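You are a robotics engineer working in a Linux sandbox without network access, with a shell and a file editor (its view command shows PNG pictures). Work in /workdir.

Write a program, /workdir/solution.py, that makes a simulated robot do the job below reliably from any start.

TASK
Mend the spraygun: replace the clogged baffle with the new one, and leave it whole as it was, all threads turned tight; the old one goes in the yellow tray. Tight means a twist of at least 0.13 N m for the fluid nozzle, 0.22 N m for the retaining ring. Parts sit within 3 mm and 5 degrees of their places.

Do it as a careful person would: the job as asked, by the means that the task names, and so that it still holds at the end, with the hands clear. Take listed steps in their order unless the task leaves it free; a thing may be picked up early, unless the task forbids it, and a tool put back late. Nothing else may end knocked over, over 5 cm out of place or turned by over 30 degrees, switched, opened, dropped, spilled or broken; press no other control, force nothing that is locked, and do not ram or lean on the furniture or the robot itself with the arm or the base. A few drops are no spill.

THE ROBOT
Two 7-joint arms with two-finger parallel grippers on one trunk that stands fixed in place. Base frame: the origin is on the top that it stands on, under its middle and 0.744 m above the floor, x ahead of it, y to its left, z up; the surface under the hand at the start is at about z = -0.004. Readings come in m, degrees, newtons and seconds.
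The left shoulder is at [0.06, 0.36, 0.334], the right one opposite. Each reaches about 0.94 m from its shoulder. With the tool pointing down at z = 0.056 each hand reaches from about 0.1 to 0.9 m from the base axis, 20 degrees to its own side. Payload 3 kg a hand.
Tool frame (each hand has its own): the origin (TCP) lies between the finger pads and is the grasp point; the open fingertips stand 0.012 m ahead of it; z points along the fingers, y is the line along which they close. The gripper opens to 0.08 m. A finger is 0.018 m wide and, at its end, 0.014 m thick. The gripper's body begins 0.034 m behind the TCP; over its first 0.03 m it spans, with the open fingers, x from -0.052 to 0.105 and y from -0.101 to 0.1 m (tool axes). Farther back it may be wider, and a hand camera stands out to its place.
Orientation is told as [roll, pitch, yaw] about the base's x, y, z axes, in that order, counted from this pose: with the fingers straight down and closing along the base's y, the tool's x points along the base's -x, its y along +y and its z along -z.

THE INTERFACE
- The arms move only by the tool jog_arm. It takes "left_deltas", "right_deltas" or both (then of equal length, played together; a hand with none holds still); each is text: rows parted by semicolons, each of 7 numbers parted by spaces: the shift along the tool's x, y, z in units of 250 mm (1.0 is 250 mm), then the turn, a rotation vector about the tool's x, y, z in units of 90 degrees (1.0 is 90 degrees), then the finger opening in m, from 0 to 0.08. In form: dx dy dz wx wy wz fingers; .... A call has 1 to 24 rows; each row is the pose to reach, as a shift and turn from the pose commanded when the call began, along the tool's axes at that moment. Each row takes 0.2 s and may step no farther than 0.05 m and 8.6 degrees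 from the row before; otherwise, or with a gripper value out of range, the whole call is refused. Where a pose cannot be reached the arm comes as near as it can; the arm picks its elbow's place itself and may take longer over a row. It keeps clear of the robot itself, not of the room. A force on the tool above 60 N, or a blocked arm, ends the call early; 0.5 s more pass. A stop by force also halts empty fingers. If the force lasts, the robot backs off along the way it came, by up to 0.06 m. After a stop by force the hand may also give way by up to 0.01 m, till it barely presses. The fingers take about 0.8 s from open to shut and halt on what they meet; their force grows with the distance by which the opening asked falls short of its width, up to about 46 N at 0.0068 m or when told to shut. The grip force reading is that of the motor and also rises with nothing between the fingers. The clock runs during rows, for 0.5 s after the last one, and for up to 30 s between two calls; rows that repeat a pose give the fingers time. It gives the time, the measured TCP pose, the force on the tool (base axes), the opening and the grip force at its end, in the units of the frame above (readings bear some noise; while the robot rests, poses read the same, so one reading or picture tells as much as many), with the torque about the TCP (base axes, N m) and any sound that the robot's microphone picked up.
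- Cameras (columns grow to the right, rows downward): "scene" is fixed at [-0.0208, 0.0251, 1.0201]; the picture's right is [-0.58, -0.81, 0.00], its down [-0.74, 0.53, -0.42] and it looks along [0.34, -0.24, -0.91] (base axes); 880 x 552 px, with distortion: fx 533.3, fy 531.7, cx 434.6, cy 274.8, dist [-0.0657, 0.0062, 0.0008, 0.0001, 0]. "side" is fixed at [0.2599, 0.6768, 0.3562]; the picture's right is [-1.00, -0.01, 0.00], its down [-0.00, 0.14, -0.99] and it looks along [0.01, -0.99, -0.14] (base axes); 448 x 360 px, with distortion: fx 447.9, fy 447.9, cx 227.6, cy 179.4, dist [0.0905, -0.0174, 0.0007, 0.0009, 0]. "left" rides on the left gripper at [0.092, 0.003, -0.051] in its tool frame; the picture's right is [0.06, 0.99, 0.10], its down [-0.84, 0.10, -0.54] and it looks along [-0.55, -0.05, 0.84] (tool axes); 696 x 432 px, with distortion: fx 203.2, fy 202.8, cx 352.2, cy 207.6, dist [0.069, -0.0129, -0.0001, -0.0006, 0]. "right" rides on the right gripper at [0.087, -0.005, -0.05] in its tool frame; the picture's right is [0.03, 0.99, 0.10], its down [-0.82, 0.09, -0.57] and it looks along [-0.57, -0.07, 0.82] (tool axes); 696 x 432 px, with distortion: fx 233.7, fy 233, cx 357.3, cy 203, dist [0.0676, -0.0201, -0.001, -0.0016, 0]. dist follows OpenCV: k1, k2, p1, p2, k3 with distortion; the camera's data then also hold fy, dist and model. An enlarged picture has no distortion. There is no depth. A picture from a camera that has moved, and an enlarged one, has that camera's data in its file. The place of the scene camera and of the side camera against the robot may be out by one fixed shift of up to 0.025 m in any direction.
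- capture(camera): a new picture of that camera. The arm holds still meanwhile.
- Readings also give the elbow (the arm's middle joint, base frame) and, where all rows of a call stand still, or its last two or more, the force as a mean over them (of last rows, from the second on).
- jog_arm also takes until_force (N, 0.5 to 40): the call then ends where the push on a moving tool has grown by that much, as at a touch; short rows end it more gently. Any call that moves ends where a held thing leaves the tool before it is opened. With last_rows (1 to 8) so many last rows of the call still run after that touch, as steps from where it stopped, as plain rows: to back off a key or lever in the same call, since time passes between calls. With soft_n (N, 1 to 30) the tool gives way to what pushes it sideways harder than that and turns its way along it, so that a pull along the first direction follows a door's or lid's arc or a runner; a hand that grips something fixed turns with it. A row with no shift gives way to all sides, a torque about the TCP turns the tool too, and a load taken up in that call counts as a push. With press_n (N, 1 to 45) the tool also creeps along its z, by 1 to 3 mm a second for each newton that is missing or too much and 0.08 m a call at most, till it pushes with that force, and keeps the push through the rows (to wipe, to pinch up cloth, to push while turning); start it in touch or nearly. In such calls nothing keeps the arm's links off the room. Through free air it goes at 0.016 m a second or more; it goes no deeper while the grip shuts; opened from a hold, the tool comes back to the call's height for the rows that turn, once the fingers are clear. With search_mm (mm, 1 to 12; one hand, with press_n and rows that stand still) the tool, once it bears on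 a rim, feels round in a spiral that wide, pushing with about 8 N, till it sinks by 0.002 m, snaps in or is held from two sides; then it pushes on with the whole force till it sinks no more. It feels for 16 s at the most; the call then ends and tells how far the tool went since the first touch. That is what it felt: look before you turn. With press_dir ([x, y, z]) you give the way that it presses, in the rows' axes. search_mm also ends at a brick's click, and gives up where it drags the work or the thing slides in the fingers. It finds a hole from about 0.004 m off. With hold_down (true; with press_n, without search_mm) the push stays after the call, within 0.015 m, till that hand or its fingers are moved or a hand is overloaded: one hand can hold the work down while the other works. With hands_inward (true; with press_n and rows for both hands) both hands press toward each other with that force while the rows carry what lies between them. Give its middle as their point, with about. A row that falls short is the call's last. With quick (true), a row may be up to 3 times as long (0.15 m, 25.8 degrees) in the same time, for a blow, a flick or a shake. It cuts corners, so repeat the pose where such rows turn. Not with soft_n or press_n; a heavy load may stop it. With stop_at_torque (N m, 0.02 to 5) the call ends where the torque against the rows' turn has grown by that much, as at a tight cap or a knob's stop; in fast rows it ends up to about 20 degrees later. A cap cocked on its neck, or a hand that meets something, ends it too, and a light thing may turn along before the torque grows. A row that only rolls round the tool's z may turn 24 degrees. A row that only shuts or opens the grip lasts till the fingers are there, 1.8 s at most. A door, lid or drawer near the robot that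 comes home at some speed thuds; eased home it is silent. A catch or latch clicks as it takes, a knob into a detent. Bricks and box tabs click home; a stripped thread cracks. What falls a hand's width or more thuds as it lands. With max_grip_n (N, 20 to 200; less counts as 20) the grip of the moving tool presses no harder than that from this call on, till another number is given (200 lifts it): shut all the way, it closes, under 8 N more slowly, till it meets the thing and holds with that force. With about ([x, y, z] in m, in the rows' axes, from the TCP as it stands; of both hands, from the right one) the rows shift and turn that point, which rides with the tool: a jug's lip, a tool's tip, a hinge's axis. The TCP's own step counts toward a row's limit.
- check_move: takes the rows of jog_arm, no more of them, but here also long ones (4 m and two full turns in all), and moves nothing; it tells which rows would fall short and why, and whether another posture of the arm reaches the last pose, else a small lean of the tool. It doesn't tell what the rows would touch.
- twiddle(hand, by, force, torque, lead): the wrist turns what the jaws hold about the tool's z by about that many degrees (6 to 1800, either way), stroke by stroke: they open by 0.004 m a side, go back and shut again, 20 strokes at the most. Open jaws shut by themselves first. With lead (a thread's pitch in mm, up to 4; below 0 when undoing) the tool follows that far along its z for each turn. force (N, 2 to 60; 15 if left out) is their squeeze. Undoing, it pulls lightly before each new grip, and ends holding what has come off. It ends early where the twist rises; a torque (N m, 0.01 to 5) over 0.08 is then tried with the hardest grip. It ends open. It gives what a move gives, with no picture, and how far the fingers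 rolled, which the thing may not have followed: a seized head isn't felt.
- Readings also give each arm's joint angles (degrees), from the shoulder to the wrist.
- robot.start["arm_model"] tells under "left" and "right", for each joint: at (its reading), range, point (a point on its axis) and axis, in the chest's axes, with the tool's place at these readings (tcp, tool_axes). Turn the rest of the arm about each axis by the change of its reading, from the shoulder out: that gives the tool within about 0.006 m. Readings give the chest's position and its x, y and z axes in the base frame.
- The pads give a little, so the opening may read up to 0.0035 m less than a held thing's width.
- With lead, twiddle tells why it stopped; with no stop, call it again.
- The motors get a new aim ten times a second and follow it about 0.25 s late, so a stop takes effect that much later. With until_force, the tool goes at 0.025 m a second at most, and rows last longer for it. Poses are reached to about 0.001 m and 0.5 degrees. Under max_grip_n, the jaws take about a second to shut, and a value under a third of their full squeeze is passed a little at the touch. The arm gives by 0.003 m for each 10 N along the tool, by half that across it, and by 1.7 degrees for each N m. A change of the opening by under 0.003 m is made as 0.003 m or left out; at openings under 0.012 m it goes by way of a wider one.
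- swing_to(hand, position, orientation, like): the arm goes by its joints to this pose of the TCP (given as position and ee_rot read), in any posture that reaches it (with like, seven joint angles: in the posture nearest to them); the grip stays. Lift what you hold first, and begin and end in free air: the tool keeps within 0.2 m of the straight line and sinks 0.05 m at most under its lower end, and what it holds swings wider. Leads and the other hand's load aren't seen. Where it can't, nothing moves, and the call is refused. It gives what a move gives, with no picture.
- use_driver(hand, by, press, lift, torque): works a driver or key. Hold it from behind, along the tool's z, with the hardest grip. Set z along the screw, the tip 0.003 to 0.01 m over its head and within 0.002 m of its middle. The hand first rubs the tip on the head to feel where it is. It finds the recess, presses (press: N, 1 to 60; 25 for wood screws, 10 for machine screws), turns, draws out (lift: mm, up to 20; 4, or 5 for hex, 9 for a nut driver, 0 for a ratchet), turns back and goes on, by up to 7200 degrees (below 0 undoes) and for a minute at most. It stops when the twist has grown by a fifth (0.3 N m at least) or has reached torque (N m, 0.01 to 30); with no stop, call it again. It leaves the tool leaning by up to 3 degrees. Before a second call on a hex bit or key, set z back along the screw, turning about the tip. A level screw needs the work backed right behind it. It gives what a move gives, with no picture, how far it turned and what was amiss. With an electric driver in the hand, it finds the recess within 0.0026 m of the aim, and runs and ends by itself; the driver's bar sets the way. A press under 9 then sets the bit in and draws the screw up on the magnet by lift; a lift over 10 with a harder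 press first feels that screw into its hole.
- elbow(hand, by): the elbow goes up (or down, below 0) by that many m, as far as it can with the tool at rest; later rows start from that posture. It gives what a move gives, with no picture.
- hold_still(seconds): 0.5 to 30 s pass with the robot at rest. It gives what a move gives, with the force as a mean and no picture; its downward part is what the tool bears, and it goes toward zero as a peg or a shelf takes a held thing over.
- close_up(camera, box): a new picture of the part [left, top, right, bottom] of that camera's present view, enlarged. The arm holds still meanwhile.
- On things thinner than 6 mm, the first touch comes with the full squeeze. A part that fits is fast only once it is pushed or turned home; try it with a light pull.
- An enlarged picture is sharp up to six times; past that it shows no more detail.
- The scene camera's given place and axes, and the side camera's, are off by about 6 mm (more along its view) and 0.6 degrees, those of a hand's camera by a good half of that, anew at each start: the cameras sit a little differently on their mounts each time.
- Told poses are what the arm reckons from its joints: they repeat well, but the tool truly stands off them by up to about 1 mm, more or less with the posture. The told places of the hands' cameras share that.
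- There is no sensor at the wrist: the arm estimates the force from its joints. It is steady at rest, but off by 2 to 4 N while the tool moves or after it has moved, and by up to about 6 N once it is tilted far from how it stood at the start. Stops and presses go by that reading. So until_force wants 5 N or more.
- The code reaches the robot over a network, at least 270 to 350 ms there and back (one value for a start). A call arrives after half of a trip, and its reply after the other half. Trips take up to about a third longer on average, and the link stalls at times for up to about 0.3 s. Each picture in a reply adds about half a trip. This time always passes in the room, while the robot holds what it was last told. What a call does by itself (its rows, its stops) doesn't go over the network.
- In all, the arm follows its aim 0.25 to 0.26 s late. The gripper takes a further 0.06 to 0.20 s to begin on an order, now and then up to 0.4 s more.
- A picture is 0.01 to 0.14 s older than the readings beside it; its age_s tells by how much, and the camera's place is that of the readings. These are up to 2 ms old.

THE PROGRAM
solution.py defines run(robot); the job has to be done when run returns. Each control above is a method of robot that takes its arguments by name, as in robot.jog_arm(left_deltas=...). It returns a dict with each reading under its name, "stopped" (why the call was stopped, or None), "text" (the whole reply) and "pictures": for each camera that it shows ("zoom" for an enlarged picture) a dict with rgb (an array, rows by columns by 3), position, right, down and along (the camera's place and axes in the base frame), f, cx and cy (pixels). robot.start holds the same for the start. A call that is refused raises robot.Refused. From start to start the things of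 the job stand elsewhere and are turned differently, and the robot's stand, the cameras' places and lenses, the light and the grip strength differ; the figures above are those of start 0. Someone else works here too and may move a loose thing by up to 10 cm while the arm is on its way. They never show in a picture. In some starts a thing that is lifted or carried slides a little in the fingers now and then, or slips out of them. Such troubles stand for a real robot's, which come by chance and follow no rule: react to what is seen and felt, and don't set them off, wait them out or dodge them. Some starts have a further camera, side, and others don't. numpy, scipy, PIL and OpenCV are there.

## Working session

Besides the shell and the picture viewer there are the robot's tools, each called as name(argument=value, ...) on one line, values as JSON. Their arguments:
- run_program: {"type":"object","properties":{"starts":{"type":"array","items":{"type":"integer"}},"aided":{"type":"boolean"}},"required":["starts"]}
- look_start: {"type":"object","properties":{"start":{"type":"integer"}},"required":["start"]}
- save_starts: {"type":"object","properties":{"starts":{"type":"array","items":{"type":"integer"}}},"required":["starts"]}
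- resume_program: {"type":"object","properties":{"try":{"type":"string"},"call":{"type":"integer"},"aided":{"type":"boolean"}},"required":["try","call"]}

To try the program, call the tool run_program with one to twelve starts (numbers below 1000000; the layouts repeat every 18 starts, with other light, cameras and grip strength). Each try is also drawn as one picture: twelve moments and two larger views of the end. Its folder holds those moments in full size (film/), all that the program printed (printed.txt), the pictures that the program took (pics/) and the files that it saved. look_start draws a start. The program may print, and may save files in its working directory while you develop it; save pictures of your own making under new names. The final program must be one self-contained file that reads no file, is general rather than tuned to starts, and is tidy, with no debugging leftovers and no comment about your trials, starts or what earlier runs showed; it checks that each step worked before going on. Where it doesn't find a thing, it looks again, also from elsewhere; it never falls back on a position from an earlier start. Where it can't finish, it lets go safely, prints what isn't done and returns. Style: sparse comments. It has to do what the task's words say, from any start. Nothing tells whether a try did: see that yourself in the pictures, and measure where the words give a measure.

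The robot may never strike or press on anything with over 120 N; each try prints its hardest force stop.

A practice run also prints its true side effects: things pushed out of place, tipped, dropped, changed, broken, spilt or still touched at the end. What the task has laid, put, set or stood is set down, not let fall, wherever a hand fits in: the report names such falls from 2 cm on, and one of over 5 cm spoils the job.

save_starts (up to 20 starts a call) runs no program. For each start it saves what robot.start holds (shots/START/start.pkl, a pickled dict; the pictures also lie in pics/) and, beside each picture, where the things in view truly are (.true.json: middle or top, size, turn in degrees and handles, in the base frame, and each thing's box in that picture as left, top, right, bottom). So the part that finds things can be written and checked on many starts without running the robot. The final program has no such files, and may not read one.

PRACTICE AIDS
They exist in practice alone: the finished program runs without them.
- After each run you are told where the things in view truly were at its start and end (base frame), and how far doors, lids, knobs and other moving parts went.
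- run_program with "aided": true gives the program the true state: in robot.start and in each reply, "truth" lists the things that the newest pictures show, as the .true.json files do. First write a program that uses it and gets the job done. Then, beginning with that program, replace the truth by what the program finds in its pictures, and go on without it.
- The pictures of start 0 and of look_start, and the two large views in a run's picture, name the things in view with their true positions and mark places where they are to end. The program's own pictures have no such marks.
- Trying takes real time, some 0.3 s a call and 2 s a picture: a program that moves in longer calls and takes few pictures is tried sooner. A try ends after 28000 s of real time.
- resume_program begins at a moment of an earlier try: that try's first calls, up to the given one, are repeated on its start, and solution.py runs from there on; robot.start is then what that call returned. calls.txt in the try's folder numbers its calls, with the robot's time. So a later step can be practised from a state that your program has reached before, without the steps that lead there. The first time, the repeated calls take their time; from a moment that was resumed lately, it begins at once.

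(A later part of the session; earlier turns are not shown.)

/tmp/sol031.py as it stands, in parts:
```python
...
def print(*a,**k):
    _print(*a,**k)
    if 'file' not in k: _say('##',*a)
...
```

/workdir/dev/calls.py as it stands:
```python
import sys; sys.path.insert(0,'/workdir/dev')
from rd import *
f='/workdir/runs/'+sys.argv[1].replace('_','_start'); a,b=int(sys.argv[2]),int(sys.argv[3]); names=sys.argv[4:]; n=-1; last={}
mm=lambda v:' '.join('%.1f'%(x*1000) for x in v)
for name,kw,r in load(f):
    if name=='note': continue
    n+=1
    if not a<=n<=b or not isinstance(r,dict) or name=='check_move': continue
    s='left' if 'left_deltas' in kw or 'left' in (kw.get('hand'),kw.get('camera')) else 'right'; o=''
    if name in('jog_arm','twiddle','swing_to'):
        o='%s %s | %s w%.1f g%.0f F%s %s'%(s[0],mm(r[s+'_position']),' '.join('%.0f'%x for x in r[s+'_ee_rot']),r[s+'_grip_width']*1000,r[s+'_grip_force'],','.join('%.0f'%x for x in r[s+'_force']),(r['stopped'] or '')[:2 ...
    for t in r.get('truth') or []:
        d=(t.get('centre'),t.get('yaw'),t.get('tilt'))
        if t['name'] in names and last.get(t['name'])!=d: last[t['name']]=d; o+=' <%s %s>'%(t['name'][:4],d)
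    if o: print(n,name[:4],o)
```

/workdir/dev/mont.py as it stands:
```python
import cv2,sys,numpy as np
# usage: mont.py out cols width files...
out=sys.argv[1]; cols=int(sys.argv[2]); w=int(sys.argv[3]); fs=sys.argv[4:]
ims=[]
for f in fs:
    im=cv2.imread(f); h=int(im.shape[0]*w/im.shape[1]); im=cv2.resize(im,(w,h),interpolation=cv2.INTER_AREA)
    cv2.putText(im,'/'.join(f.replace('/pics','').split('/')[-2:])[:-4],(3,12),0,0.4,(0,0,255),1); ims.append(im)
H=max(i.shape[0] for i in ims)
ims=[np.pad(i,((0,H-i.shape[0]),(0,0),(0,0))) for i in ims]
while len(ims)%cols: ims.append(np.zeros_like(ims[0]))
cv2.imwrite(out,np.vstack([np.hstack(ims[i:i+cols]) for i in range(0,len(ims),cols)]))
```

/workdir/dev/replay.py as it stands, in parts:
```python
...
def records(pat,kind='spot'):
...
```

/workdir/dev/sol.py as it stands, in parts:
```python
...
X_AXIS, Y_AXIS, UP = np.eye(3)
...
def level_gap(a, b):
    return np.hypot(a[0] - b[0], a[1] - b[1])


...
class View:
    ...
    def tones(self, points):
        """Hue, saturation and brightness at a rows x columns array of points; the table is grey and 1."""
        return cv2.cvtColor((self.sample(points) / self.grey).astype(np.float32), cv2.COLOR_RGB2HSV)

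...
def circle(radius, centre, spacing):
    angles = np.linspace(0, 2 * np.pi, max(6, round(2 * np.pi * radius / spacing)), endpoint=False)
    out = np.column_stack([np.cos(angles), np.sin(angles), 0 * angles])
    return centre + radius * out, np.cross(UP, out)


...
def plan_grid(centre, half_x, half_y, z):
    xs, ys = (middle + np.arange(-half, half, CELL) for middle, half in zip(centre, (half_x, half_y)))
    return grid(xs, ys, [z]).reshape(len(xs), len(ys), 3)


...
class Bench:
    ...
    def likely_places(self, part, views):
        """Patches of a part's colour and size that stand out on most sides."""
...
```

run_program(starts=[174,175,176,177,178,179,180,181,182,183,184,185], aided=true)

```text
start 174: the program ran to its end; ended at 690 s after 229 calls; force stops 0; side effects: none; picture: runs/042_start174/film.png
truly, at the start (base frame, m): baffle middle [0.31, -0.06, 0.003], turned -169.0 degrees; air cap middle [0.136, -0.025, 0.169], turned -50.0 degrees; retaining ring middle [0.136, -0.025, 0.147], turned -50.0 degrees; yellow tray top [0.038, -0.165, 0.001], turned -99.0 degrees; leaflet middle [0.412, 0.073, 0.137], turned -53.0 degrees
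truly, at the end (base frame, m): baffle middle [0.31, -0.06, 0.003], turned -169.0 degrees; air cap middle [0.22, 0.043, 0.014], turned -51.0 degrees; fluid nozzle middle [0.118, 0.17, 0.018], turned -133.0 degrees; retaining ring middle [0.348, -0.229, 0.01], turned 143.0 degrees; clogged baffle middle [0.033, -0.173, 0.007], turned 99.0 degrees; yellow tray top [0.038, -0.165, 0.001], turned -99.0 degrees; yellow tray middle [0.038, -0.165, 0.01], turned -99.0 degrees; leaflet middle [0.412, 0.073, 0.137], turned -53.0 degrees
done: find the gun
done: find the new baffle
done: take the retaining ring off
done: take the air cap off
done: take the fluid nozzle out
the right arm was stopped: the pose is out of reach; trying again
the right arm found no way up; trying again
the right arm found no way up; trying again
the right arm found no way up; trying again
the right arm found no way up; trying again
the right arm found no way up; trying again
the right arm found no way up; trying again
the right arm found no way up; trying again
the right arm found no way up; trying again
the right arm found no way up; trying again
stopped: the clogged baffle could not be brought to its place
not done: put the clogged baffle in the tray; fit the new baffle; fit and tighten the fluid nozzle; fit the air cap; fit and tighten the retaining ring; see that the clogged baffle is in the tray
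the right arm found no way up; trying again
the right arm found no way up; trying again
the right arm found no way up; trying again
the right arm found no way up; trying again
the right arm found no way up; trying again

start 175: the program ran to its end; ended at 680 s after 225 calls; force stops 0; side effects: none; picture: runs/042_start175/film.png
truly, at the start (base frame, m): baffle middle [0.157, -0.221, 0.004], turned -143.0 degrees; air cap middle [0.117, -0.02, 0.179], turned -50.0 degrees; retaining ring middle [0.117, -0.02, 0.156], turned -50.0 degrees; yellow tray top [0.347, -0.317, 0.002], turned -42.0 degrees; yellow tray middle [0.347, -0.317, 0.01], turned -42.0 degrees; leaflet middle [0.382, 0.1, 0.137], turned -44.0 degrees
truly, at the end (base frame, m): baffle middle [0.216, -0.164, 0.004], turned -142.0 degrees; air cap middle [0.33, -0.097, 0.015], turned -95.0 degrees; fluid nozzle middle [0.1, 0.17, 0.02], turned -111.0 degrees; retaining ring middle [0.362, -0.177, 0.011], turned -35.0 degrees; clogged baffle middle [0.348, -0.321, 0.008], turned -125.0 degrees; yellow tray top [0.347, -0.317, 0.002], turned -42.0 degrees
done: find the gun
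done: find the new baffle
done: take the retaining ring off
done: take the air cap off
done: take the fluid nozzle out
done: put the clogged baffle in the tray
the new baffle has been moved; trying again
no good grip was found on the new baffle; trying again
no good grip was found on the new baffle; trying again
no good grip was found on the new baffle; trying again
no good grip was found on the new baffle; trying again
no good grip was found on the new baffle; trying again
no good grip was found on the new baffle; trying again
no good grip was found on the new baffle; trying again
no good grip was found on the new baffle; trying again
stopped: the new baffle could not be brought to its place
not done: fit the new baffle; fit and tighten the fluid nozzle; fit the air cap; fit and tighten the retaining ring; see that the clogged baffle is in the tray

start 176: the program ran to its end; ended at 1156 s after 384 calls; force stops 0; side effects: none; picture: runs/042_start176/film.png
truly, at the start (base frame, m): baffle middle [0.148, -0.007, -0.001], turned 147.0 degrees; air cap middle [0.256, 0.022, 0.177], turned -89.0 degrees; retaining ring middle [0.256, 0.022, 0.154], turned -89.0 degrees; yellow tray top [0.241, -0.318, -0.003], turned -81.0 degrees; leaflet middle [0.529, -0.019, 0.126], turned -103.0 degrees
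truly, at the end (base frame, m): baffle middle [0.256, 0.023, 0.154], turned 45.0 degrees; air cap middle [0.257, 0.022, 0.177], turned -90.0 degrees; fluid nozzle middle [0.256, 0.022, 0.167], turned 173.0 degrees; retaining ring middle [0.256, 0.022, 0.154], turned 79.0 degrees; clogged baffle middle [0.242, -0.32, 0.003], turned 0.0 degrees; yellow tray top [0.241, -0.318, -0.003], turned -81.0 degrees
done: find the gun
done: find the new baffle
done: take the retaining ring off
done: take the air cap off
done: take the fluid nozzle out
done: put the clogged baffle in the tray
the fingers did not close on the new baffle; trying again
done: fit the new baffle
done: fit and tighten the fluid nozzle
done: fit the air cap
done: fit and tighten the retaining ring
done: see that the clogged baffle is in the tray

start 177: the program ran to its end; ended at 974 s after 376 calls; force stops 0; side effects: none; picture: runs/042_start177/film.png
truly, at the start (base frame, m): baffle middle [0.024, -0.121, 0.001], turned -161.0 degrees; air cap middle [0.167, 0.014, 0.174], turned -85.0 degrees; retaining ring middle [0.167, 0.014, 0.151], turned -85.0 degrees; yellow tray top [0.221, -0.288, -0.001], turned -59.0 degrees; leaflet middle [0.448, -0.145, 0.118], turned -76.0 degrees
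truly, at the end (base frame, m): baffle middle [0.167, 0.014, 0.151], turned -60.0 degrees; air cap middle [0.167, 0.014, 0.174], turned -85.0 degrees; retaining ring middle [0.167, 0.014, 0.151], turned 154.0 degrees; clogged baffle middle [0.223, -0.288, 0.004], turned -85.0 degrees; yellow tray top [0.221, -0.288, -0.001], turned -59.0 degrees
done: find the gun
done: find the new baffle
done: take the retaining ring off
done: take the air cap off
done: take the fluid nozzle out
done: put the clogged baffle in the tray
done: fit the new baffle
done: fit and tighten the fluid nozzle
done: fit the air cap
done: fit and tighten the retaining ring
done: see that the clogged baffle is in the tray

start 178: the program ran to its end; ended at 1026 s after 358 calls; force stops 0; side effects: none; picture: runs/042_start178/film.png
truly, at the start (base frame, m): baffle middle [0.178, -0.064, 0.0], turned -133.0 degrees; air cap middle [0.283, -0.008, 0.166], turned -93.0 degrees; retaining ring middle [0.283, -0.008, 0.144], turned -93.0 degrees; yellow tray top [0.22, -0.302, -0.001], turned -125.0 degrees; leaflet middle [0.505, -0.289, 0.117], turned -90.0 degrees
truly, at the end (base frame, m): baffle middle [0.283, -0.008, 0.144], turned 118.0 degrees; air cap middle [0.283, -0.008, 0.166], turned -93.0 degrees; retaining ring middle [0.283, -0.008, 0.144], turned 172.0 degrees; clogged baffle middle [0.236, -0.28, 0.004], turned -93.0 degrees; yellow tray top [0.22, -0.302, -0.001], turned -125.0 degrees
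done: find the gun
done: find the new baffle
done: take the retaining ring off
done: take the air cap off
done: take the fluid nozzle out
done: put the clogged baffle in the tray
done: fit the new baffle
done: fit and tighten the fluid nozzle
done: fit the air cap
done: fit and tighten the retaining ring
done: see that the clogged baffle is in the tray

start 179: the program ran to its end; ended at 1069 s after 358 calls; force stops 0; side effects: none; picture: runs/042_start179/film.png
truly, at the start (base frame, m): baffle middle [0.174, -0.092, -0.001], turned 37.0 degrees; air cap middle [0.245, -0.012, 0.161], turned -87.0 degrees; retaining ring middle [0.245, -0.012, 0.14], turned -87.0 degrees; yellow tray top [0.305, -0.28, -0.003], turned -103.0 degrees; leaflet middle [0.544, -0.104, 0.118], turned -99.0 degrees
truly, at the end (base frame, m): baffle middle [0.245, -0.011, 0.14], turned -67.0 degrees; air cap middle [0.245, -0.011, 0.161], turned -87.0 degrees; retaining ring middle [0.245, -0.012, 0.14], turned -106.0 degrees; clogged baffle middle [0.307, -0.28, 0.002], turned -132.0 degrees; yellow tray top [0.305, -0.28, -0.003], turned -103.0 degrees
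done: find the gun
done: find the new baffle
done: take the retaining ring off
done: take the air cap off
done: take the fluid nozzle out
done: put the clogged baffle in the tray
done: fit the new baffle
done: fit and tighten the fluid nozzle
done: fit the air cap
done: fit and tighten the retaining ring
done: see that the clogged baffle is in the tray

start 180: the program ran to its end; ended at 1041 s after 393 calls; force stops 0; side effects: none; picture: runs/042_start180/film.png
truly, at the start (base frame, m): baffle middle [0.107, -0.232, 0.002], turned -63.0 degrees; air cap middle [0.299, 0.026, 0.159], turned -87.0 degrees; retaining ring middle [0.299, 0.026, 0.138], turned -87.0 degrees; yellow tray top [0.174, -0.162, 0.0], turned 98.0 degrees; leaflet middle [0.584, -0.147, 0.135], turned -100.0 degrees
truly, at the end (base frame, m): baffle middle [0.299, 0.026, 0.139], turned -57.0 degrees; air cap middle [0.299, 0.026, 0.159], turned -86.0 degrees; fluid nozzle middle [0.299, 0.026, 0.15], turned -158.0 degrees; retaining ring middle [0.299, 0.026, 0.138], turned 88.0 degrees; clogged baffle middle [0.174, -0.163, 0.005], turned -132.0 degrees; yellow tray top [0.174, -0.162, 0.0], turned 98.0 degrees
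done: find the gun
done: find the new baffle
done: take the retaining ring off
done: take the air cap off
done: take the fluid nozzle out
done: put the clogged baffle in the tray
the new baffle has turned in the fingers; trying again
the new baffle has turned in the fingers; trying again
done: fit the new baffle
done: fit and tighten the fluid nozzle
done: fit the air cap
done: fit and tighten the retaining ring
done: see that the clogged baffle is in the tray

start 181: the program ran to its end; ended at 1079 s after 388 calls; force stops 0; side effects: none; picture: runs/042_start181/film.png
truly, at the start (base frame, m): baffle middle [0.157, -0.158, 0.006], turned 72.0 degrees; air cap middle [0.116, 0.044, 0.18], turned -51.0 degrees; retaining ring middle [0.116, 0.044, 0.156], turned -51.0 degrees; yellow tray top [0.305, -0.237, 0.004], turned -52.0 degrees; leaflet middle [0.497, 0.028, 0.134], turned -65.0 degrees
truly, at the end (base frame, m): baffle middle [0.116, 0.044, 0.157], turned 21.0 degrees; air cap middle [0.116, 0.044, 0.18], turned -52.0 degrees; fluid nozzle middle [0.116, 0.044, 0.169], turned -83.0 degrees; retaining ring middle [0.116, 0.044, 0.156], turned -178.0 degrees; clogged baffle middle [0.306, -0.236, 0.009], turned -22.0 degrees; yellow tray top [0.305, -0.238, 0.004], turned -52.0 degrees
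done: find the gun
done: find the new baffle
done: take the retaining ring off
done: take the air cap off
done: take the fluid nozzle out
done: put the clogged baffle in the tray
done: fit the new baffle
done: fit and tighten the fluid nozzle
done: fit the air cap
done: fit and tighten the retaining ring
done: see that the clogged baffle is in the tray

start 182: the program ran to its end; ended at 1154 s after 413 calls; force stops 0; side effects: none; picture: runs/042_start182/film.png
truly, at the start (base frame, m): baffle middle [0.309, -0.017, -0.001], turned -147.0 degrees; air cap middle [0.266, -0.05, 0.157], turned -86.0 degrees; retaining ring middle [0.266, -0.05, 0.136], turned -86.0 degrees; yellow tray top [0.132, -0.123, -0.002], turned -18.0 degrees; leaflet middle [0.578, -0.272, 0.134], turned -75.0 degrees; cleaner tin middle [0.59, 0.315, 0.06], turned -50.0 degrees
truly, at the end (base frame, m): baffle middle [0.266, -0.05, 0.136], turned -99.0 degrees; air cap middle [0.266, -0.05, 0.157], turned -86.0 degrees; retaining ring middle [0.266, -0.05, 0.136], turned -133.0 degrees; clogged baffle middle [0.133, -0.12, 0.003], turned -58.0 degrees; yellow tray top [0.132, -0.123, -0.002], turned -18.0 degrees
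done: find the gun
done: find the new baffle
done: take the retaining ring off
done: take the air cap off
done: take the fluid nozzle out
done: put the clogged baffle in the tray
done: fit the new baffle
the left arm was stopped: the pose is out of reach; trying again
done: fit and tighten the fluid nozzle
done: fit the air cap
done: fit and tighten the retaining ring
done: see that the clogged baffle is in the tray

start 183: the program ran to its end; ended at 979 s after 345 calls; force stops 0; side effects: none; picture: runs/042_start183/film.png
truly, at the start (base frame, m): baffle middle [0.077, -0.154, 0.003], turned 100.0 degrees; air cap middle [0.258, 0.016, 0.162], turned -92.0 degrees; retaining ring middle [0.258, 0.016, 0.141], turned -92.0 degrees; yellow tray top [0.257, -0.326, 0.002], turned -85.0 degrees; leaflet middle [0.534, -0.023, 0.121], turned -106.0 degrees
truly, at the end (base frame, m): baffle middle [0.258, 0.016, 0.141], turned 121.0 degrees; air cap middle [0.258, 0.016, 0.162], turned -91.0 degrees; retaining ring middle [0.258, 0.016, 0.141], turned 151.0 degrees; clogged baffle middle [0.254, -0.296, 0.007], turned -61.0 degrees; yellow tray top [0.257, -0.326, 0.002], turned -85.0 degrees
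done: find the gun
done: find the new baffle
done: take the retaining ring off
done: take the air cap off
done: take the fluid nozzle out
done: put the clogged baffle in the tray
done: fit the new baffle
done: fit and tighten the fluid nozzle
done: fit the air cap
done: fit and tighten the retaining ring
done: see that the clogged baffle is in the tray

start 184: the program ran to its end; ended at 1086 s after 365 calls; force stops 0; side effects: none; picture: runs/042_start184/film.png
truly, at the start (base frame, m): baffle middle [0.345, -0.158, -0.004], turned 55.0 degrees; air cap middle [0.192, -0.081, 0.163], turned -50.0 degrees; retaining ring middle [0.192, -0.081, 0.141], turned -50.0 degrees; yellow tray top [0.463, -0.295, -0.006], turned -40.0 degrees; leaflet middle [0.486, 0.066, 0.129], turned -44.0 degrees; yellow tray middle [0.463, -0.295, 0.002], turned -40.0 degrees
truly, at the end (base frame, m): baffle middle [0.193, -0.081, 0.141], turned 117.0 degrees; air cap middle [0.192, -0.081, 0.163], turned -50.0 degrees; retaining ring middle [0.192, -0.081, 0.141], turned -76.0 degrees; clogged baffle middle [0.459, -0.294, -0.001], turned -95.0 degrees; yellow tray top [0.463, -0.295, -0.006], turned -40.0 degrees; cleaner tin middle [0.219, 0.492, 0.057], turned -43.0 degrees
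done: find the gun
done: find the new baffle
done: take the retaining ring off
done: take the air cap off
done: take the fluid nozzle out
done: put the clogged baffle in the tray
done: fit the new baffle
done: fit and tighten the fluid nozzle
done: fit the air cap
done: fit and tighten the retaining ring
done: see that the clogged baffle is in the tray

start 185: the program ran to its end; ended at 253 s after 121 calls; force stops 0; side effects: none; picture: runs/042_start185/film.png
truly, at the start (base frame, m): baffle middle [0.257, -0.075, 0.0], turned 80.0 degrees; air cap middle [0.297, -0.081, 0.158], turned -87.0 degrees; retaining ring middle [0.297, -0.081, 0.137], turned -87.0 degrees; yellow tray top [0.276, -0.318, -0.001], turned -124.0 degrees; leaflet middle [0.503, -0.167, 0.137], turned -84.0 degrees; yellow tray middle [0.276, -0.318, 0.007], turned -124.0 degrees
truly, at the end (base frame, m): baffle middle [0.257, -0.075, 0.0], turned 80.0 degrees; air cap middle [0.297, -0.081, 0.158], turned -87.0 degrees; retaining ring middle [0.297, -0.081, 0.137], turned -87.0 degrees; yellow tray top [0.276, -0.318, -0.001], turned -124.0 degrees
done: find the gun
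stopped: the new baffle was not found
not done: find the new baffle; take the retaining ring off; take the air cap off; take the fluid nozzle out; put the clogged baffle in the tray; fit the new baffle; fit and tighten the fluid nozzle; fit the air cap; fit and tighten the retaining ring; see that the clogged baffle is in the tray
```

```bash
cd /workdir; awk -F'[][]' '$2>=200' runs/042_start174/debug.txt | cut -c1-230 | head -30; python3 dev/calls.py 042_174 208 229 "clogged baffle" | cut -c1-220
```

```text
[201] can_follow right [380. -60. 440.  88.   0.] 4 row 1: joint 4 at its end (1 is at the shoulder); short by 0.214 m and 78.0 degr
[202] can_follow right [380. -60. 440.  88.   0.] 4 row 1: joint 4 at its end (1 is at the shoulder); short by 0.262 m and 32.0 degr
[202] ## the right arm found no way up; trying again
[204] can_follow right [380. -60. 440.  88.   0.] 4 row 1: joint 4 at its end (1 is at the shoulder); short by 0.186 m and 39.0 degr
[204] ## the right arm found no way up; trying again
[206] can_follow right [380. -60. 440.  88.   0.] 4 row 1: the arm would meet the robot's body; short by 0.071 m and 52.0 degrees; a
[207] can_follow right [380. -60. 440.  88.   0.] 4 row 1: the arm would meet the robot's body; short by 0.072 m and 50.0 degrees; a
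[207] ## the right arm found no way up; trying again
[208] ## the right arm found no way up; trying again
[210] can_follow right [380. -60. 440.  88.   0.] 4 row 1: the arm would meet the robot's body; short by 0.104 m and 78.0 degrees; a
[211] can_follow right [380. -60. 440.  88.   0.] 4 row 1: the arm would meet the robot's body; short by 0.121 m and 66.0 degrees; a
[212] can_follow right [380. -60. 440.  88.   0.] 4 row 1: the arm would meet the robot's body; short by 0.14 m and 57.0 degrees; an
[213] can_follow right [380. -60. 440.  88.   0.] 4 row 1: joint 4 at its end (1 is at the shoulder); short by 0.123 m and 52.0 degr
[214] can_follow right [380. -60. 440.  88.   0.] 4 row 1: joint 4 at its end (1 is at the shoulder); short by 0.116 m and 44.0 degr
[214] ## the right arm found no way up; trying again
[215] ## stopped: the clogged baffle could not be brought to its place
[215] ## not done: put the clogged baffle in the tray; fit the new baffle; fit and tighten the fluid nozzle; fit the air cap; fit and tighten the retaining ring; see that the clogged baffle is in the tray
[216] can_follow right [380. -60. 440.  88.   0.] 4 row 1: the arm would meet the robot's body; short by 0.115 m and 50.0 degrees; a
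[216] ## the right arm found no way up; trying again
[218] can_follow right [380. -60. 440.  88.   0.] 4 row 1: joint 4 at its end (1 is at the shoulder); short by 0.169 m and 49.0 degr
[219] can_follow right [380. -60. 440.  88.   0.] 4 row 1: joint 4 at its end (1 is at the shoulder); short by 0.169 m and 39.0 degr
[220] can_follow right [380. -60. 440.  88.   0.] 4 row 1: joint 4 at its end (1 is at the shoulder); short by 0.164 m and 36.0 degr
[221] can_follow right [380. -60. 440.  88.   0.] 4 row 1: joint 4 at its end (1 is at the shoulder); short by 0.153 m and 50.0 degr
[221] ## the right arm found no way up; trying again
[223] can_follow right [380. -60. 440.  88.   0.] 4 row 1: joint 4 at its end (1 is at the shoulder); short by 0.231 m and 64.0 degr
[223] ## the right arm found no way up; trying again
[225] can_follow right [380. -60. 440.  88.   0.] 4 row 1: joint 4 at its end (1 is at the shoulder); short by 0.148 m and 46.0 degr
[226] can_follow right [380. -60. 440.  88.   0.] 4 row 1: joint 4 at its end (1 is at the shoulder); short by 0.147 m and 47.0 degr
[226] ## the right arm found no way up; trying again
[228] can_follow right [380. -60. 440.  88.   0.] 4 row 1: the arm would meet the robot's body; short by 0.065 m and 46.0 degrees; a
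208 jog_ r 30.8 -171.0 37.3 | 0 -26 -45 w80.0 g0 F-0,-1,1  <clog ([0.033, -0.173, 0.007], 99.0, 0)>
209 jog_ r 30.8 -171.0 37.3 | 0 -26 -45 w80.0 g0 F-0,-1,1 
215 jog_ r 30.8 -171.0 37.3 | 0 -26 -45 w80.0 g0 F-0,-1,1 
217 jog_ r 30.8 -171.0 37.3 | 0 -26 -45 w80.0 g0 F0,-1,1 
222 jog_ r 30.8 -171.1 37.3 | 0 -26 -45 w80.0 g0 F0,-1,1 
224 jog_ r 30.8 -171.0 37.3 | 0 -26 -45 w80.0 g0 F-0,-1,1 
227 jog_ r 30.8 -171.0 37.3 | 0 -26 -45 w80.0 g0 F0,-1,1 
229 jog_ r 30.8 -171.1 37.3 | 0 -26 -45 w80.0 g0 F0,-1,1 
```

```bash
cd /workdir; awk -F'[][]' '$2>=45' runs/042_start185/debug.txt | cut -c1-190 | head -60
```

```text
[45] sight_head head sup 0.65 o [296.9 -81.8 136.5] d [ 0.4  5.7 -7.4] lean 0.0 yaw 93.1 s 1.000 rng 0.15 n 72 t 3.3
[48] sight_head head sup 0.62 o [297.  -80.8 136.5] d [-5.9 -0.7 -7.3] lean 0.0 yaw 93.6 s 1.000 rng 0.15 n 72 t 3.5
[48] measure_head right 2 (array([296.5, -81.1, 134.7]), np.float64(93.3), np.float64(1.015)) [ 4.3 -1.5  3.6  0.4  0.   0.3] t 13.5
[56] align_scene head sup 0.60 o [300.  -73.1 136.2] d [3.4 8.1 1.4] lean 0.0 yaw 92.9 s 1.013 rng 0.89 n 1 t 0.5
[59] find_tray True (array([ 278. , -318. ,    7.9]), 56) t 1.5
[60] sight_loose block sup 0.79 o [398.6  89.3  10.1] d [ 2.6 -6.7 -0. ] lean 0.2 yaw 93.6 s 1.013 rng 0.64 n 12 t 0.3
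[60] take_stock table -4.1 gun -86.7 [-9.9  0.7  0.   0.   0.   0. ] easel [(array([ 562.6, -159.7,   97.6]), -84)] t 38.0
[60] ## done: find the gun
[63] find_tray True (array([ 278. , -318. ,    7.9]), 56) t 1.4
[64] sight_loose baffle sup 0.16 o [292.   -4.3   8.4] d [16.  37.7 12.5] lean 90.1 yaw 28.4 s 1.013 rng 0.70 n 27 t 0.6
[65] sight_loose baffle sup 0.47 o [ 286.7 -135.1   13.5] d [  6.7 -27.1  12.5] lean 90.2 yaw -87.0 s 1.013 rng 0.62 n 27 t 0.6
[66] sight_loose baffle sup 0.47 o [ 301.5 -176.2   13.4] d [ 5.5  1.8 12.4] lean 89.3 yaw -97.1 s 1.013 rng 0.60 n 27 t 0.7
[72] sight_loose baffle sup 0.07 o [ 316.5 -172.4   13.4] d [20.   7.1 12.4] lean 89.2 yaw -58.8 s 1.013 rng 0.21 n 27 t 0.6
[73] sight_loose baffle sup 0.06 o [ 286.1 -122.9   13.4] d [ 4.6 12.3 12.5] lean 89.7 yaw -87.4 s 1.013 rng 0.22 n 27 t 0.6
[76] sight_loose baffle sup 0.09 o [298.  -69.9   8.5] d [ 22.  -27.9  12.6] lean 91.0 yaw 87.8 s 1.013 rng 0.26 n 27 t 0.6
[83] find_tray True (array([ 276. , -320. ,    7.9]), 56) t 1.4
[84] sight_loose baffle sup 0.06 o [582.3  56.3   8.3] d [ 8.3 -3.7 12.4] lean 88.6 yaw 66.9 s 1.013 rng 0.54 n 27 t 0.6
[85] sight_loose baffle sup 0.21 o [ 238.1 -141.8   13.5] d [-23.9  -5.8  12.6] lean 90.7 yaw 102.4 s 1.013 rng 0.68 n 27 t 0.6
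[86] sight_loose baffle sup 0.12 o [ 64.  291.4   8.4] d [ 2.  11.4 12.5] lean 90.2 yaw -150.5 s 1.013 rng 1.09 n 27 t 0.5
[87] sight_loose baffle sup 0.44 o [ 307.4 -198.8   13.4] d [-10.6  -4.8  12.5] lean 89.5 yaw 58.2 s 1.013 rng 1.02 n 27 t 0.5
[88] sight_loose baffle sup 0.06 o [ 66.3 275.8  -4.1] d [ 2.3  1.8 -0. ] lean 0.1 yaw 12.6 s 1.013 rng 0.65 n 27 t 0.7
[89] sight_loose baffle sup 0.31 o [ 286.2 -190.5   13.6] d [ 0.2 -6.5 12.6] lean 91.6 yaw -97.5 s 1.013 rng 0.53 n 27 t 0.6
[90] sight_loose baffle sup 0.18 o [ 64.4 301.9   8.4] d [ 0.4 25.9 12.5] lean 89.8 yaw -86.3 s 1.013 rng 0.87 n 27 t 0.5
[91] sight_loose baffle sup 0.07 o [ 429.5 -210.9   -4.1] d [ 5.5 -2.9  0. ] lean 0.0 yaw -2.3 s 1.013 rng 1.07 n 27 t 0.5
[97] sight_loose baffle sup 0.12 o [ 346.7 -199.4   13.4] d [34.1 -0.8 12.5] lean 89.6 yaw -95.0 s 1.013 rng 0.14 n 27 t 0.6
[101] sight_loose baffle sup 0.13 o [ 326.5 -201.3   13.5] d [34.2 -8.9 12.6] lean 90.6 yaw 77.7 s 1.013 rng 0.21 n 27 t 0.6
[104] sight_loose baffle sup 0.24 o [584.7  58.8   8.4] d [10.7 -1.2 12.5] lean 89.6 yaw -131.3 s 1.013 rng 0.25 n 27 t 0.6
[111] find_tray True (array([ 276. , -318. ,    7.9]), 56) t 1.3
[112] sight_loose baffle sup 0.55 o [ 309.8 -147.7   13.6] d [ 3.8 10.3 12.6] lean 91.4 yaw -72.5 s 1.013 rng 0.67 n 27 t 0.5
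[117] sight_loose baffle sup 0.16 o [ 270.8 -143.7   13.5] d [-33.8   4.6  12.5] lean 89.9 yaw -140.6 s 1.013 rng 0.27 n 27 t 0.6
[118] sight_loose baffle sup 0.08 o [ 279.7 -152.1   13.5] d [-26.3   5.9  12.6] lean 90.7 yaw -171.9 s 1.013 rng 0.27 n 27 t 0.5
[118] ## stopped: the new baffle was not found
[118] ## not done: find the new baffle; take the retaining ring off; take the air cap off; take the fluid nozzle out; put the clogged baffle in the tray; fit the new baffle; fit and tighten 
[121] cpu 65.47010014
```

```bash
cd /workdir; ls runs/042_start185/pics | grep -v json | sed -n '28,75p' | tr '\n' ' '; cat dev/rd.py | head -50; cat dev/replay.py
```

```text
067_scene.png 068_left.png 069_right.png 070_zoom.png 071_scene.png 072_left.png 073_right.png 074_zoom.png 076_scene.png 077_left.png 078_right.png 079_zoom.png 080_zoom.png 081_zoom.png 089_zoom.png 090_zoom.png 094_zoom.png 100_scene.png 101_left.png 102_right.png 103_zoom.png 104_zoom.png 105_zoom.png 106_zoom.png 107_zoom.png 109_zoom.png 110_zoom.png 111_zoom.png 118_zoom.png 123_zoom.png 127_zoom.png 133_scene.png 134_left.png 135_right.png 136_zoom.png 142_zoom.png 143_zoom.png import pickle,glob,cv2,numpy as np,sys
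sys.path.insert(0,'/workdir/dev')
def load(folder):
    out=[]
    with open(folder+'/log.pkl','rb') as f:
        while True:
            try: name,kw,r=pickle.load(f)
            except EOFError: break
            out.append((name,kw,r))
    return out
def dec(r):
    r=dict(r); r['pictures']={c:{**p,'rgb':cv2.imdecode(p['rgb'],1) if p['rgb'].ndim<3 else p['rgb']} for c,p in r.get('pictures',{}).items()}
    return r
def folders(pat): return sorted(glob.glob('/workdir/runs/'+pat),key=lambda s:int(s.split('start')[-1]))
COL=folders('019_*')+folders('020_*')+folders('021_*')
def tagged(log):
    """(tag, kw, readings, reply) for each picture call"""
    rd={}; tag=None; tk={}; out=[]
    for name,kw,r in log:
        if name=='note': tag,tk=r,kw; continue
        if isinstance(r,dict):
            rd.update({k:v for k,v in r.items() if k.startswith(('left_','right_'))})
            if name in('capture','close_up'): out.append((tag,tk,dict(rd),kw,r))
    return out
def truth(log):
    T={}
    for name,kw,r in log:
        if isinstance(r,dict):
            for t in r.get('truth',[]) or []: T.setdefault(t['name'],t)
    return T
class FakeRobot:
    class Refused(Exception): pass
    def __init__(s,log): s.start=dec(log[0][2])
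def draw(edges,body=None,screens=(),k=2,text=None,pts=None):
    im=np.clip(edges.view.rgb,0,255).astype(np.uint8)[...,::-1]
    im=cv2.resize(im,None,fx=k,fy=k,interpolation=cv2.INTER_CUBIC)
    if body is not None:
        uv,n=edges.of_body(body,screens)
        if len(uv):
            s=edges.across(uv,n,np.linspace(-1,1,5)).max(1)
            for p,q in zip((uv+.5)*k-.5,s): cv2.circle(im,(int(round(p[0]*16)),int(round(p[1]*16))),10,(0,255,0) if q>.4 else (0,0,255),-1,cv2.LINE_AA,4)
    if text: cv2.putText(im,text,(3,14),0,0.5,(255,0,255),1)
    return im
def sheet(ims,cols,out='/workdir/pics/m.jpg',w=None):
    if w: ims=[cv2.resize(i,(w,int(i.shape[0]*w/i.shape[1])),interpolation=cv2.INTER_AREA) for i in ims]
    H=max(i.shape[0] for i in ims); W=max(i.shape[1] for i in ims)
    ims=[np.pad(i,((0,H-i.shape[0]),(0,W-i.shape[1]),(0,0))) for i in ims]
    while len(ims)%cols: ims.append(np.zeros_like(ims[0]))
    cv2.imwrite(out,np.vstack([np.hstack(ims[i:i+cols]) for i in range(0,len(ims),cols)]))
def vote_map(items,shape,rmax,zlo,zhi,step=0.15,k=4):
"""Replays a logged run with its own solution.py and dumps the inputs of the vision calls to data/RUN.pkl"""
import sys,types,copy,io; sys.path.insert(0,'/workdir/dev')
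from rd import *
SH=['NECK_SHAPE','BAFFLE_SHAPE','NOZZLE_SHAPE','CAP_SHAPE','RING_SHAPE','BLOCK_SHAPE']
class Done(BaseException): pass
class Replay:
    class Refused(Exception): pass
    def __init__(s,folder): s.f=open(folder+'/log.pkl','rb'); s.start=dec(pickle.load(s.f)[2]); s.n=0; s.truth={}
    def __getattr__(s,name):
        def call(**kw):
            while True:
                try: n,k,r=pickle.load(s.f)
                except EOFError: raise Done
                if n!='note': break
            s.n+=1
            if n!=name: print('diverged at',s.n,n,name); raise Done
            if n=='jog_arm':
                at=s.f.tell()
                try: n2,k2,r2=pickle.load(s.f)
                except EOFError: k2={}
                if any(isinstance(v,str) and v=='0 0 0 0 0 0 0' for v in k2.values()): s.n+=1; r=dict(r2,stopped='the held thing left the tool')
                else: s.f.seek(at)
            if s.n>int(sys.argv[3]) if len(sys.argv)>3 else 0: raise Done
            if isinstance(r,str): raise s.Refused(r)
            s.truth.update({t['name']:t for t in r.get('truth') or []})
            return dec(r)
        return call
def dump(folder):
    m=types.ModuleType('sol'); sys.modules['sol']=m
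    exec(open(folder+'/solution.py').read().split('import pickle as _pickle')[0],m.__dict__); m.print=lambda *a:None
    R=Replay(folder); out=open('/workdir/data/'+folder.split('/')[-1]+'.pkl','wb'); ids={id(getattr(m,k)):k for k in SH}
    class P(pickle.Pickler):
        def persistent_id(s,o):
            if isinstance(o,np.ndarray) and o.dtype==np.uint8 and o.ndim==3: return cv2.imencode('.png',o)[1].tobytes()
            return ids.get(id(o))
    J=m.Job(R); ids[id(J.bench.head.shape)]='head'; m.Job=lambda r:J
    spot=m.spot
    def sp(*a):
        r=spot(*a); fr=sys._getframe(1); part=fr.f_locals.get('part')
        P(out).dump(dict(kind='spot',n=R.n,who=fr.f_code.co_name,part=part and part.name,args=a,support=r.support,body=r.body,prior=part and (part.body or part.hold),truth=dict(R.truth))); return r
    m.spot=sp
    sv=m.Eyes.survey
    def survey(s,*a):
        v=sv(s,*a)
        if s.bench.ring.body or s.bench.cap.body: P(out).dump(dict(kind='survey',n=R.n,views=v,bench=s.bench,truth=dict(R.truth)))
        return v
    m.Eyes.survey=survey
    try: m.run(R)
    except Done: pass
def records(pat,kind='spot'):
    import sol; head=sol.Bench().head.shape
    class U(pickle.Unpickler):
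        def persistent_load(s,k): return cv2.imdecode(np.frombuffer(k,np.uint8),1) if isinstance(k,bytes) else head if k=='head' else getattr(sol,k)
    for p in sorted(glob.glob('/workdir/data/'+pat+'.pkl')):
        f=open(p,'rb')
        while True:
            try: r=U(f).load()
            except EOFError: break
            if r['kind']==kind: yield dict(r,run=p.split('/')[-1][:-4].replace('start',''))
if __name__=='__main__':
    for n in eval(sys.argv[1]): dump('/workdir/runs/%s_start%d'%(sys.argv[2],n))
```

```bash
cd /workdir; P=runs/042_start185/pics; python3 dev/mont.py pics/m.jpg 3 620 $P/076_scene.png $P/077_left.png $P/078_right.png $P/100_scene.png $P/101_left.png $P/102_right.png $P/133_scene.png $P/134_left.png $P/135_right.png; (cd dev; OMP_NUM_THREADS=1 timeout 500 python3 replay.py "[185]" 042 2>&1 | tail -3)
```

```text
(no output)
```

View /workdir/pics/m.jpg

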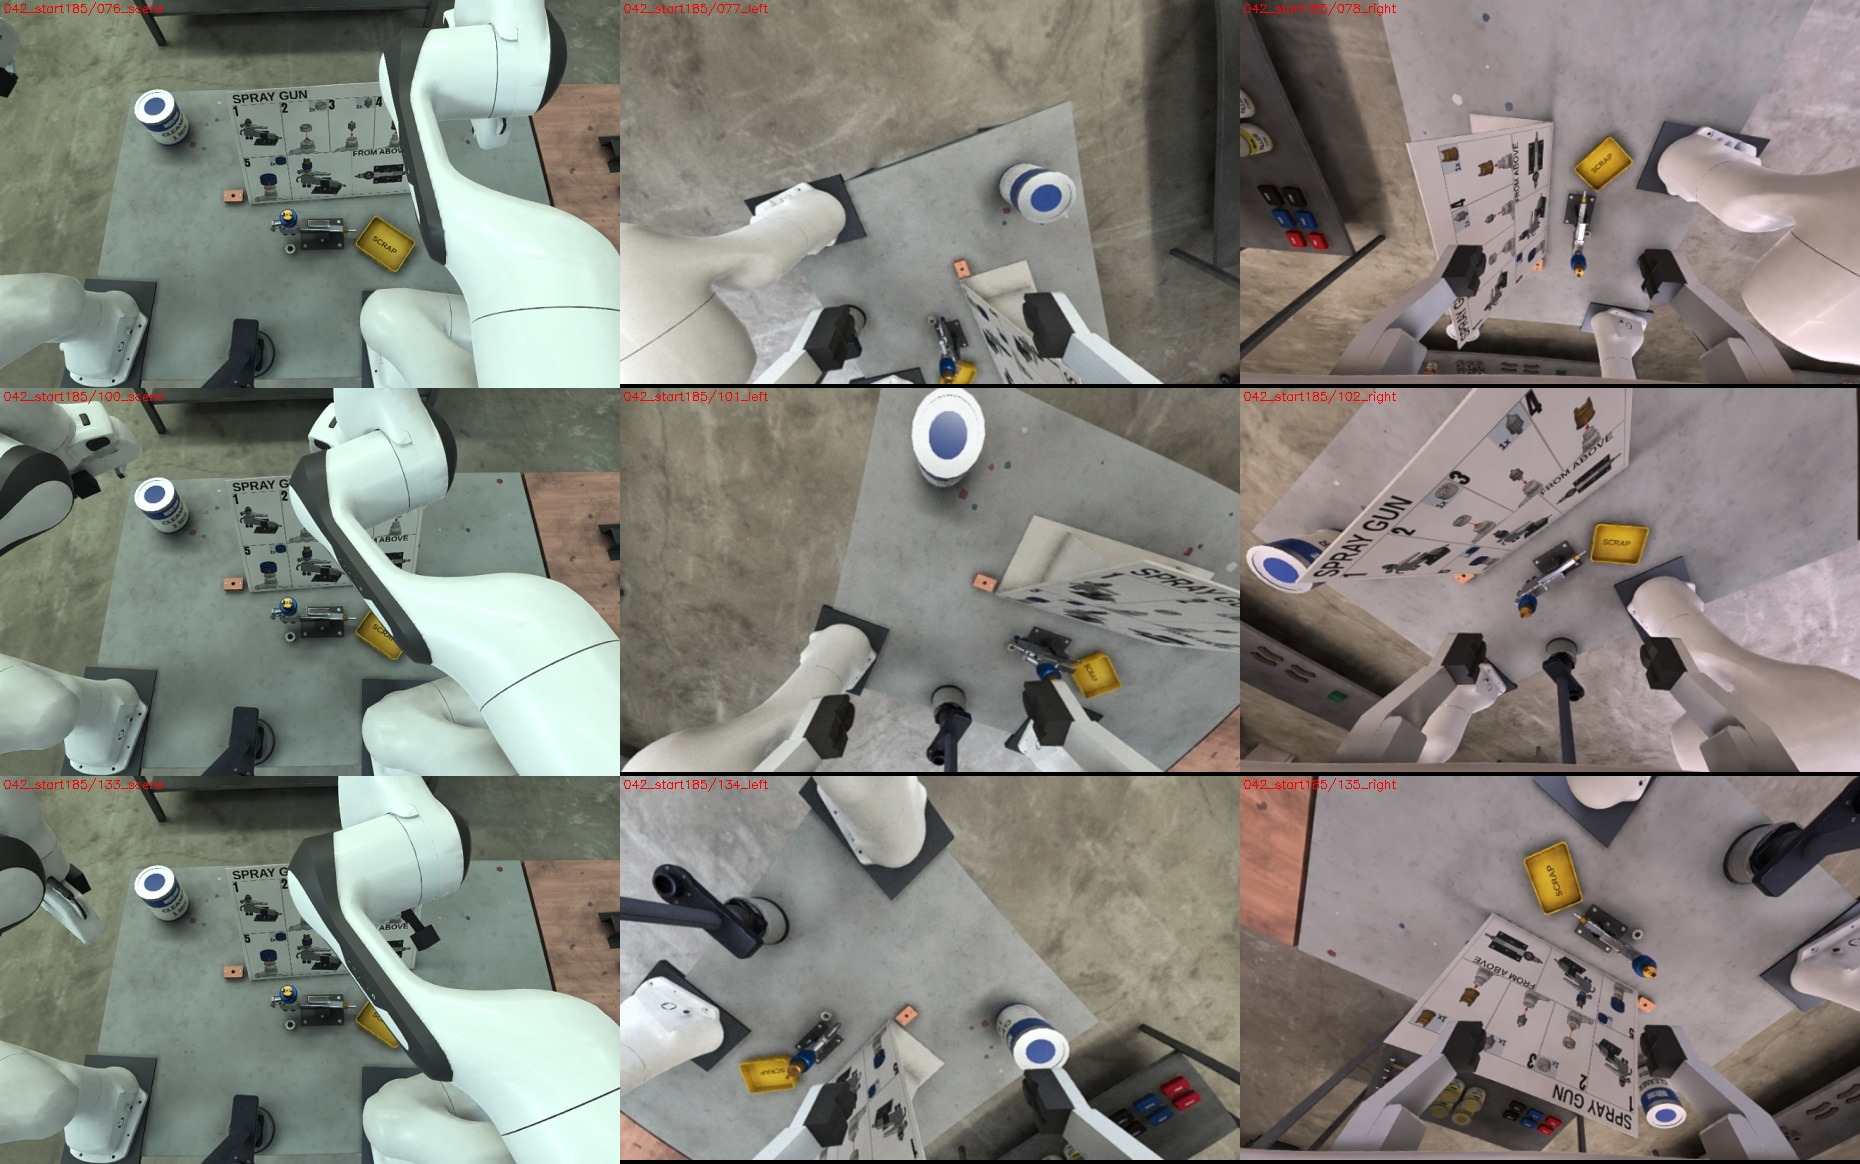

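```bash
cd /workdir; ls data | tr '\n' ' '; du -sh data; df -h . | tail -1; cat > /tmp/t30.py <<'EOF'
import sys; sys.path.insert(0,'/workdir/dev')
from replay import *
from sol import *
np.set_printoptions(precision=2,suppress=True,linewidth=200)
for r in records('042_start185','survey'):
    B=r['bench']; t=r['truth']['baffle']; p=np.array(t['middle'])
    if B.gun is None: continue
    P=B.likely_places(B.new,r['views'])
    print(r['n'],[(k,round(float(h),3),i) for k,(h,q,i) in enumerate(P) if level_gap(q,p)<0.02],'top',[round(float(h),3) for h,_,_ in P[:9]])
    for v in r['views']:
        ring=circle(0.0098,p+UP*0.005,0.004)[0]; out=circle(0.024,p,0.008)[0]
        print('   ',np.percentile(v.tones(plan_grid(p,.014,.014,p[2]+.005))[...,2],[50,75,90,100]),np.percentile(v.tones(out[None])[...,2],[25,50,75]))
EOF
python3 /tmp/t30.py; cat dev/t_survey.py | head -40
```

```text
030_start0.pkl 030_start1.pkl 030_start10.pkl 030_start11.pkl 030_start13.pkl 030_start15.pkl 030_start2.pkl 030_start5.pkl 030_start6.pkl 030_start7.pkl 030_start8.pkl 030_start9.pkl 031_start0.pkl 031_start10.pkl 031_start12.pkl 031_start16.pkl 031_start17.pkl 031_start3.pkl 031_start4.pkl 031_start6.pkl 039_start150.pkl 039_start151.pkl 039_start152.pkl 039_start153.pkl 039_start154.pkl 039_start157.pkl 039_start160.pkl 040_start162.pkl 040_start163.pkl 040_start164.pkl 040_start165.pkl 040_start166.pkl 040_start167.pkl 040_start169.pkl 040_start170.pkl 040_start172.pkl 042_start185.pkl looks.bin 1.8G	data
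/dev/vda        252G   16G   67G  19% /
import sys,time; sys.path.insert(0,'/workdir/dev')
from rd import *; from sol import *
np.set_printoptions(precision=2,suppress=True,linewidth=220)
G=grid(np.arange(.1,.45,.01),np.arange(-.3,.3,.01),[0.])[None]
def setup(f):
    log=load(f); T=truth(log); tg=tagged(log)
    tz=T['baffle']['foot_top_z'][0]; s=(T['retaining ring']['foot_top_z'][1]-tz)/.154
    views=[]
    for tag,tk,rd,kw,r in tg[:3]:
        v=View.of(dec(r)['pictures'][kw['camera']]); v.grey=np.median(v.sample(G)[0][v.shows(G[0])],0); a=kw['camera']!='scene' and Arm(FakeRobot(log),kw['camera'],rd)
        if a: v=v.without([q.carried(a.point,a.axes) for q in finger_solids(.08)+[Solid.between((-0.02, -0.1, -0.1), (0.02, 0.1, -0.036))]])
        views.append(v)
    B=Bench()
    head=Body(B.head.shape,[*T['air cap']['centre'][:2],tz+.137*s],turn(UP*T['air cap']['yaw']),s)
    hp=B.head_places(views)
    sp=[p for h,p,i in hp if i==0 and level_gap(p,head.origin)<.06]
    if sp: views[0]=views[0].placed(views[0].origin+(head.origin-sp[0])*[1,1,0],views[0].axes)
    B.table,B.scale=tz,s; B.head.body=head
    B.find_gun(head,views); B.find_easel(views)
    return B,views,T,log
if __name__=='__main__':
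    ims=[]
    for f in [c for c in COL if len(sys.argv)<2 or c[-2:] in sys.argv]:
        B,views,T,log=setup(f)
        B.find_tins(views[1:])
        print(f[-2:],[(round(float(h),2),B.gun.local(p)[:2].round()*B.scale/1000) for h,p in B.dbg[:4]])Traceback (most recent call last):
  File "/tmp/t30.py", line 6, in <module>
    B=r['bench']; t=r['truth']['baffle']; p=np.array(t['middle'])
                                                     ~^^^^^^^^^^
KeyError: 'middle'
```

```bash
cd /workdir; sed -i "s/t\['middle'\]/t['centre']/" /tmp/t30.py; python3 /tmp/t30.py; sed -n 1,60p dev/t_loose.py; cat /tmp/t22.py; ls /tmp/t*.py | tr '\n' ' '
```

```text
55 [(9, 0.074, 0)] top [0.111, 0.108, 0.108, 0.102, 0.102, 0.092, 0.092, 0.092, 0.09]
    [0.52 0.69 1.12 1.43] [0.5  0.69 0.77]
    [0.78 0.84 0.94 1.09] [0.65 0.79 0.87]
    [0.88 0.97 1.12 1.73] [0.75 0.9  1.77]
59 [(10, 0.075, 0)] top [0.113, 0.109, 0.101, 0.101, 0.098, 0.093, 0.091, 0.086, 0.083]
    [0.76 1.07 1.21 1.48] [0.54 0.67 0.85]
    [0.74 0.8  0.89 1.02] [0.61 0.73 0.81]
    [0.85 0.95 1.05 1.68] [0.74 0.88 1.77]
63 [(11, 0.074, 0)] top [0.11, 0.109, 0.103, 0.102, 0.093, 0.092, 0.089, 0.088, 0.087]
    [0.76 1.07 1.21 1.48] [0.54 0.67 0.86]
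    [0.77 0.85 0.94 1.05] [0.63 0.78 0.84]
    [0.87 0.96 1.1  1.71] [0.74 0.88 1.77]
83 [] top [0.105, 0.1, 0.081, 0.066, 0.066, 0.061, 0.06, 0.058, 0.057]
    [0.74 1.03 1.16 1.41] [0.52 0.68 0.86]
    [0.78 0.9  0.98 1.15] [0.61 0.77 0.78]
    [0.63 0.88 1.06 1.47] [0.51 0.71 0.79]
111 [(3, 0.061, 0)] top [0.105, 0.087, 0.082, 0.061, 0.06, 0.06, 0.059, 0.055, 0.055]
    [0.75 1.05 1.2  1.47] [0.53 0.69 0.86]
    [0.81 0.99 1.13 1.34] [0.6  0.77 0.86]
    [0.8  0.97 1.03 1.24] [0.52 0.69 0.82]
import sys; sys.path.insert(0,'/workdir/dev'); pats=eval(sys.argv[1]); sys.argv=sys.argv[:1]
import sol,types,pickle; from sol import *
from replay import records
out=[]; pol=sol.polish; best=[]
def polish2(*a):
    s=pol(*a)
    if a[5][0]==8: best.append(s)
    return s
sol.polish=polish2
for pat in pats:
  for r in records(pat):
    if r['who']!='sight_loose':
        if 0:
            s=spot(*r['args']); out.append(('other',r['run'],r['n'],r['who'],r['part'],r['support'],s.support,np.linalg.norm(s.body.middle-r['body'].middle)))
        continue
    t=r['truth'].get({'new baffle':'baffle'}.get(r['part'],r['part'])); view,guesses,col,within=r['args'][:4]
    if view.range_to(r['body'].middle)>.3 and r['part']!='nozzle rest' or r['support']>.55: continue
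    B=Bench(); P={p.name:p for p in B.parts+[B.block]}[r['part']]; B.lies=lambda *a:guesses
    E=Eyes.__new__(Eyes); E.bench=B; E.screens=lambda p:r['args'][7]; best.clear()
    s=E.sight_loose(types.SimpleNamespace(close_up=lambda *a:view),P,guesses[0].middle,within); p=surest(best)
    def err(b):
        if not t: return (0,0)
        dl=abs(b.lean-t.get('tilt',b.lean)); return np.linalg.norm(b.middle-t['centre'])*1000,min(dl,180-dl) if 'baffle' in P.name else dl
    out.append(('loose',r['run'],r['n'],P.name,r['support'],*err(r['body']),s.support,*err(s.body),p.support,*err(p.body)))
pickle.dump(out,open('/tmp/loose_%s.pkl'%pats[0][-3:],'wb'))
import pickle,glob,numpy as np,collections
np.set_printoptions(precision=2,suppress=True,linewidth=200)
R=sum([pickle.load(open(f,'rb')) for f in glob.glob('/tmp/loose_*')],[])
D=collections.defaultdict(list)
for r in R:
    if r[0]=='other': D[r[3],r[4]].append(r[5:])
for k,v in D.items():
    v=np.array(v); print(k,len(v),'old',np.percentile(v[:,0],[0,10,50]),'new',np.percentile(v[:,1],[0,10,50]),'drop',np.sort(v[:,0]-v[:,1])[-3:],'moved',(v[:,2]>.0005).sum())
L=[r for r in R if r[0]=='loose']
print('rest',[(round(float(r[4]),2),round(float(r[7]),2)) for r in L if 'rest' in r[3]])
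L=[r for r in L if 'rest' not in r[3]]
good=lambda d,l:d<8 and l<15
for name,i in (('old',4),('new',7)):
    print(name,'accepted good',sum(r[i]>.34 and good(r[i+1],r[i+2]) for r in L),'accepted wrong',sum(r[i]>.34 and not good(r[i+1],r[i+2]) and r[i+1]<35 for r in L),'accepted false',sum(r[i]>.34 and r[i+1]>35 for r in L),'rejected, part near',sum(r[i]<=.34 and min(r[5],r[8])<25 for r in L))
print('propped false max',np.sort([r[10] for r in L if r[11]>35])[-5:])
for r in L:
    if min(r[5],r[8])<25 and not (r[7]>.34 and good(r[8],r[9])): print(r[1],r[2],r[3][-6:],'%.2f %d %d | %.2f %d %d | %.2f %d %d'%r[4:])
/tmp/t.py /tmp/t1.py /tmp/t10.py /tmp/t11.py /tmp/t12.py /tmp/t13.py /tmp/t2.py /tmp/t20.py /tmp/t21.py /tmp/t22.py /tmp/t3.py /tmp/t30.py /tmp/t4.py /tmp/t5.py /tmp/t6.py /tmp/t7.py /tmp/t8.py /tmp/t9.py 
```

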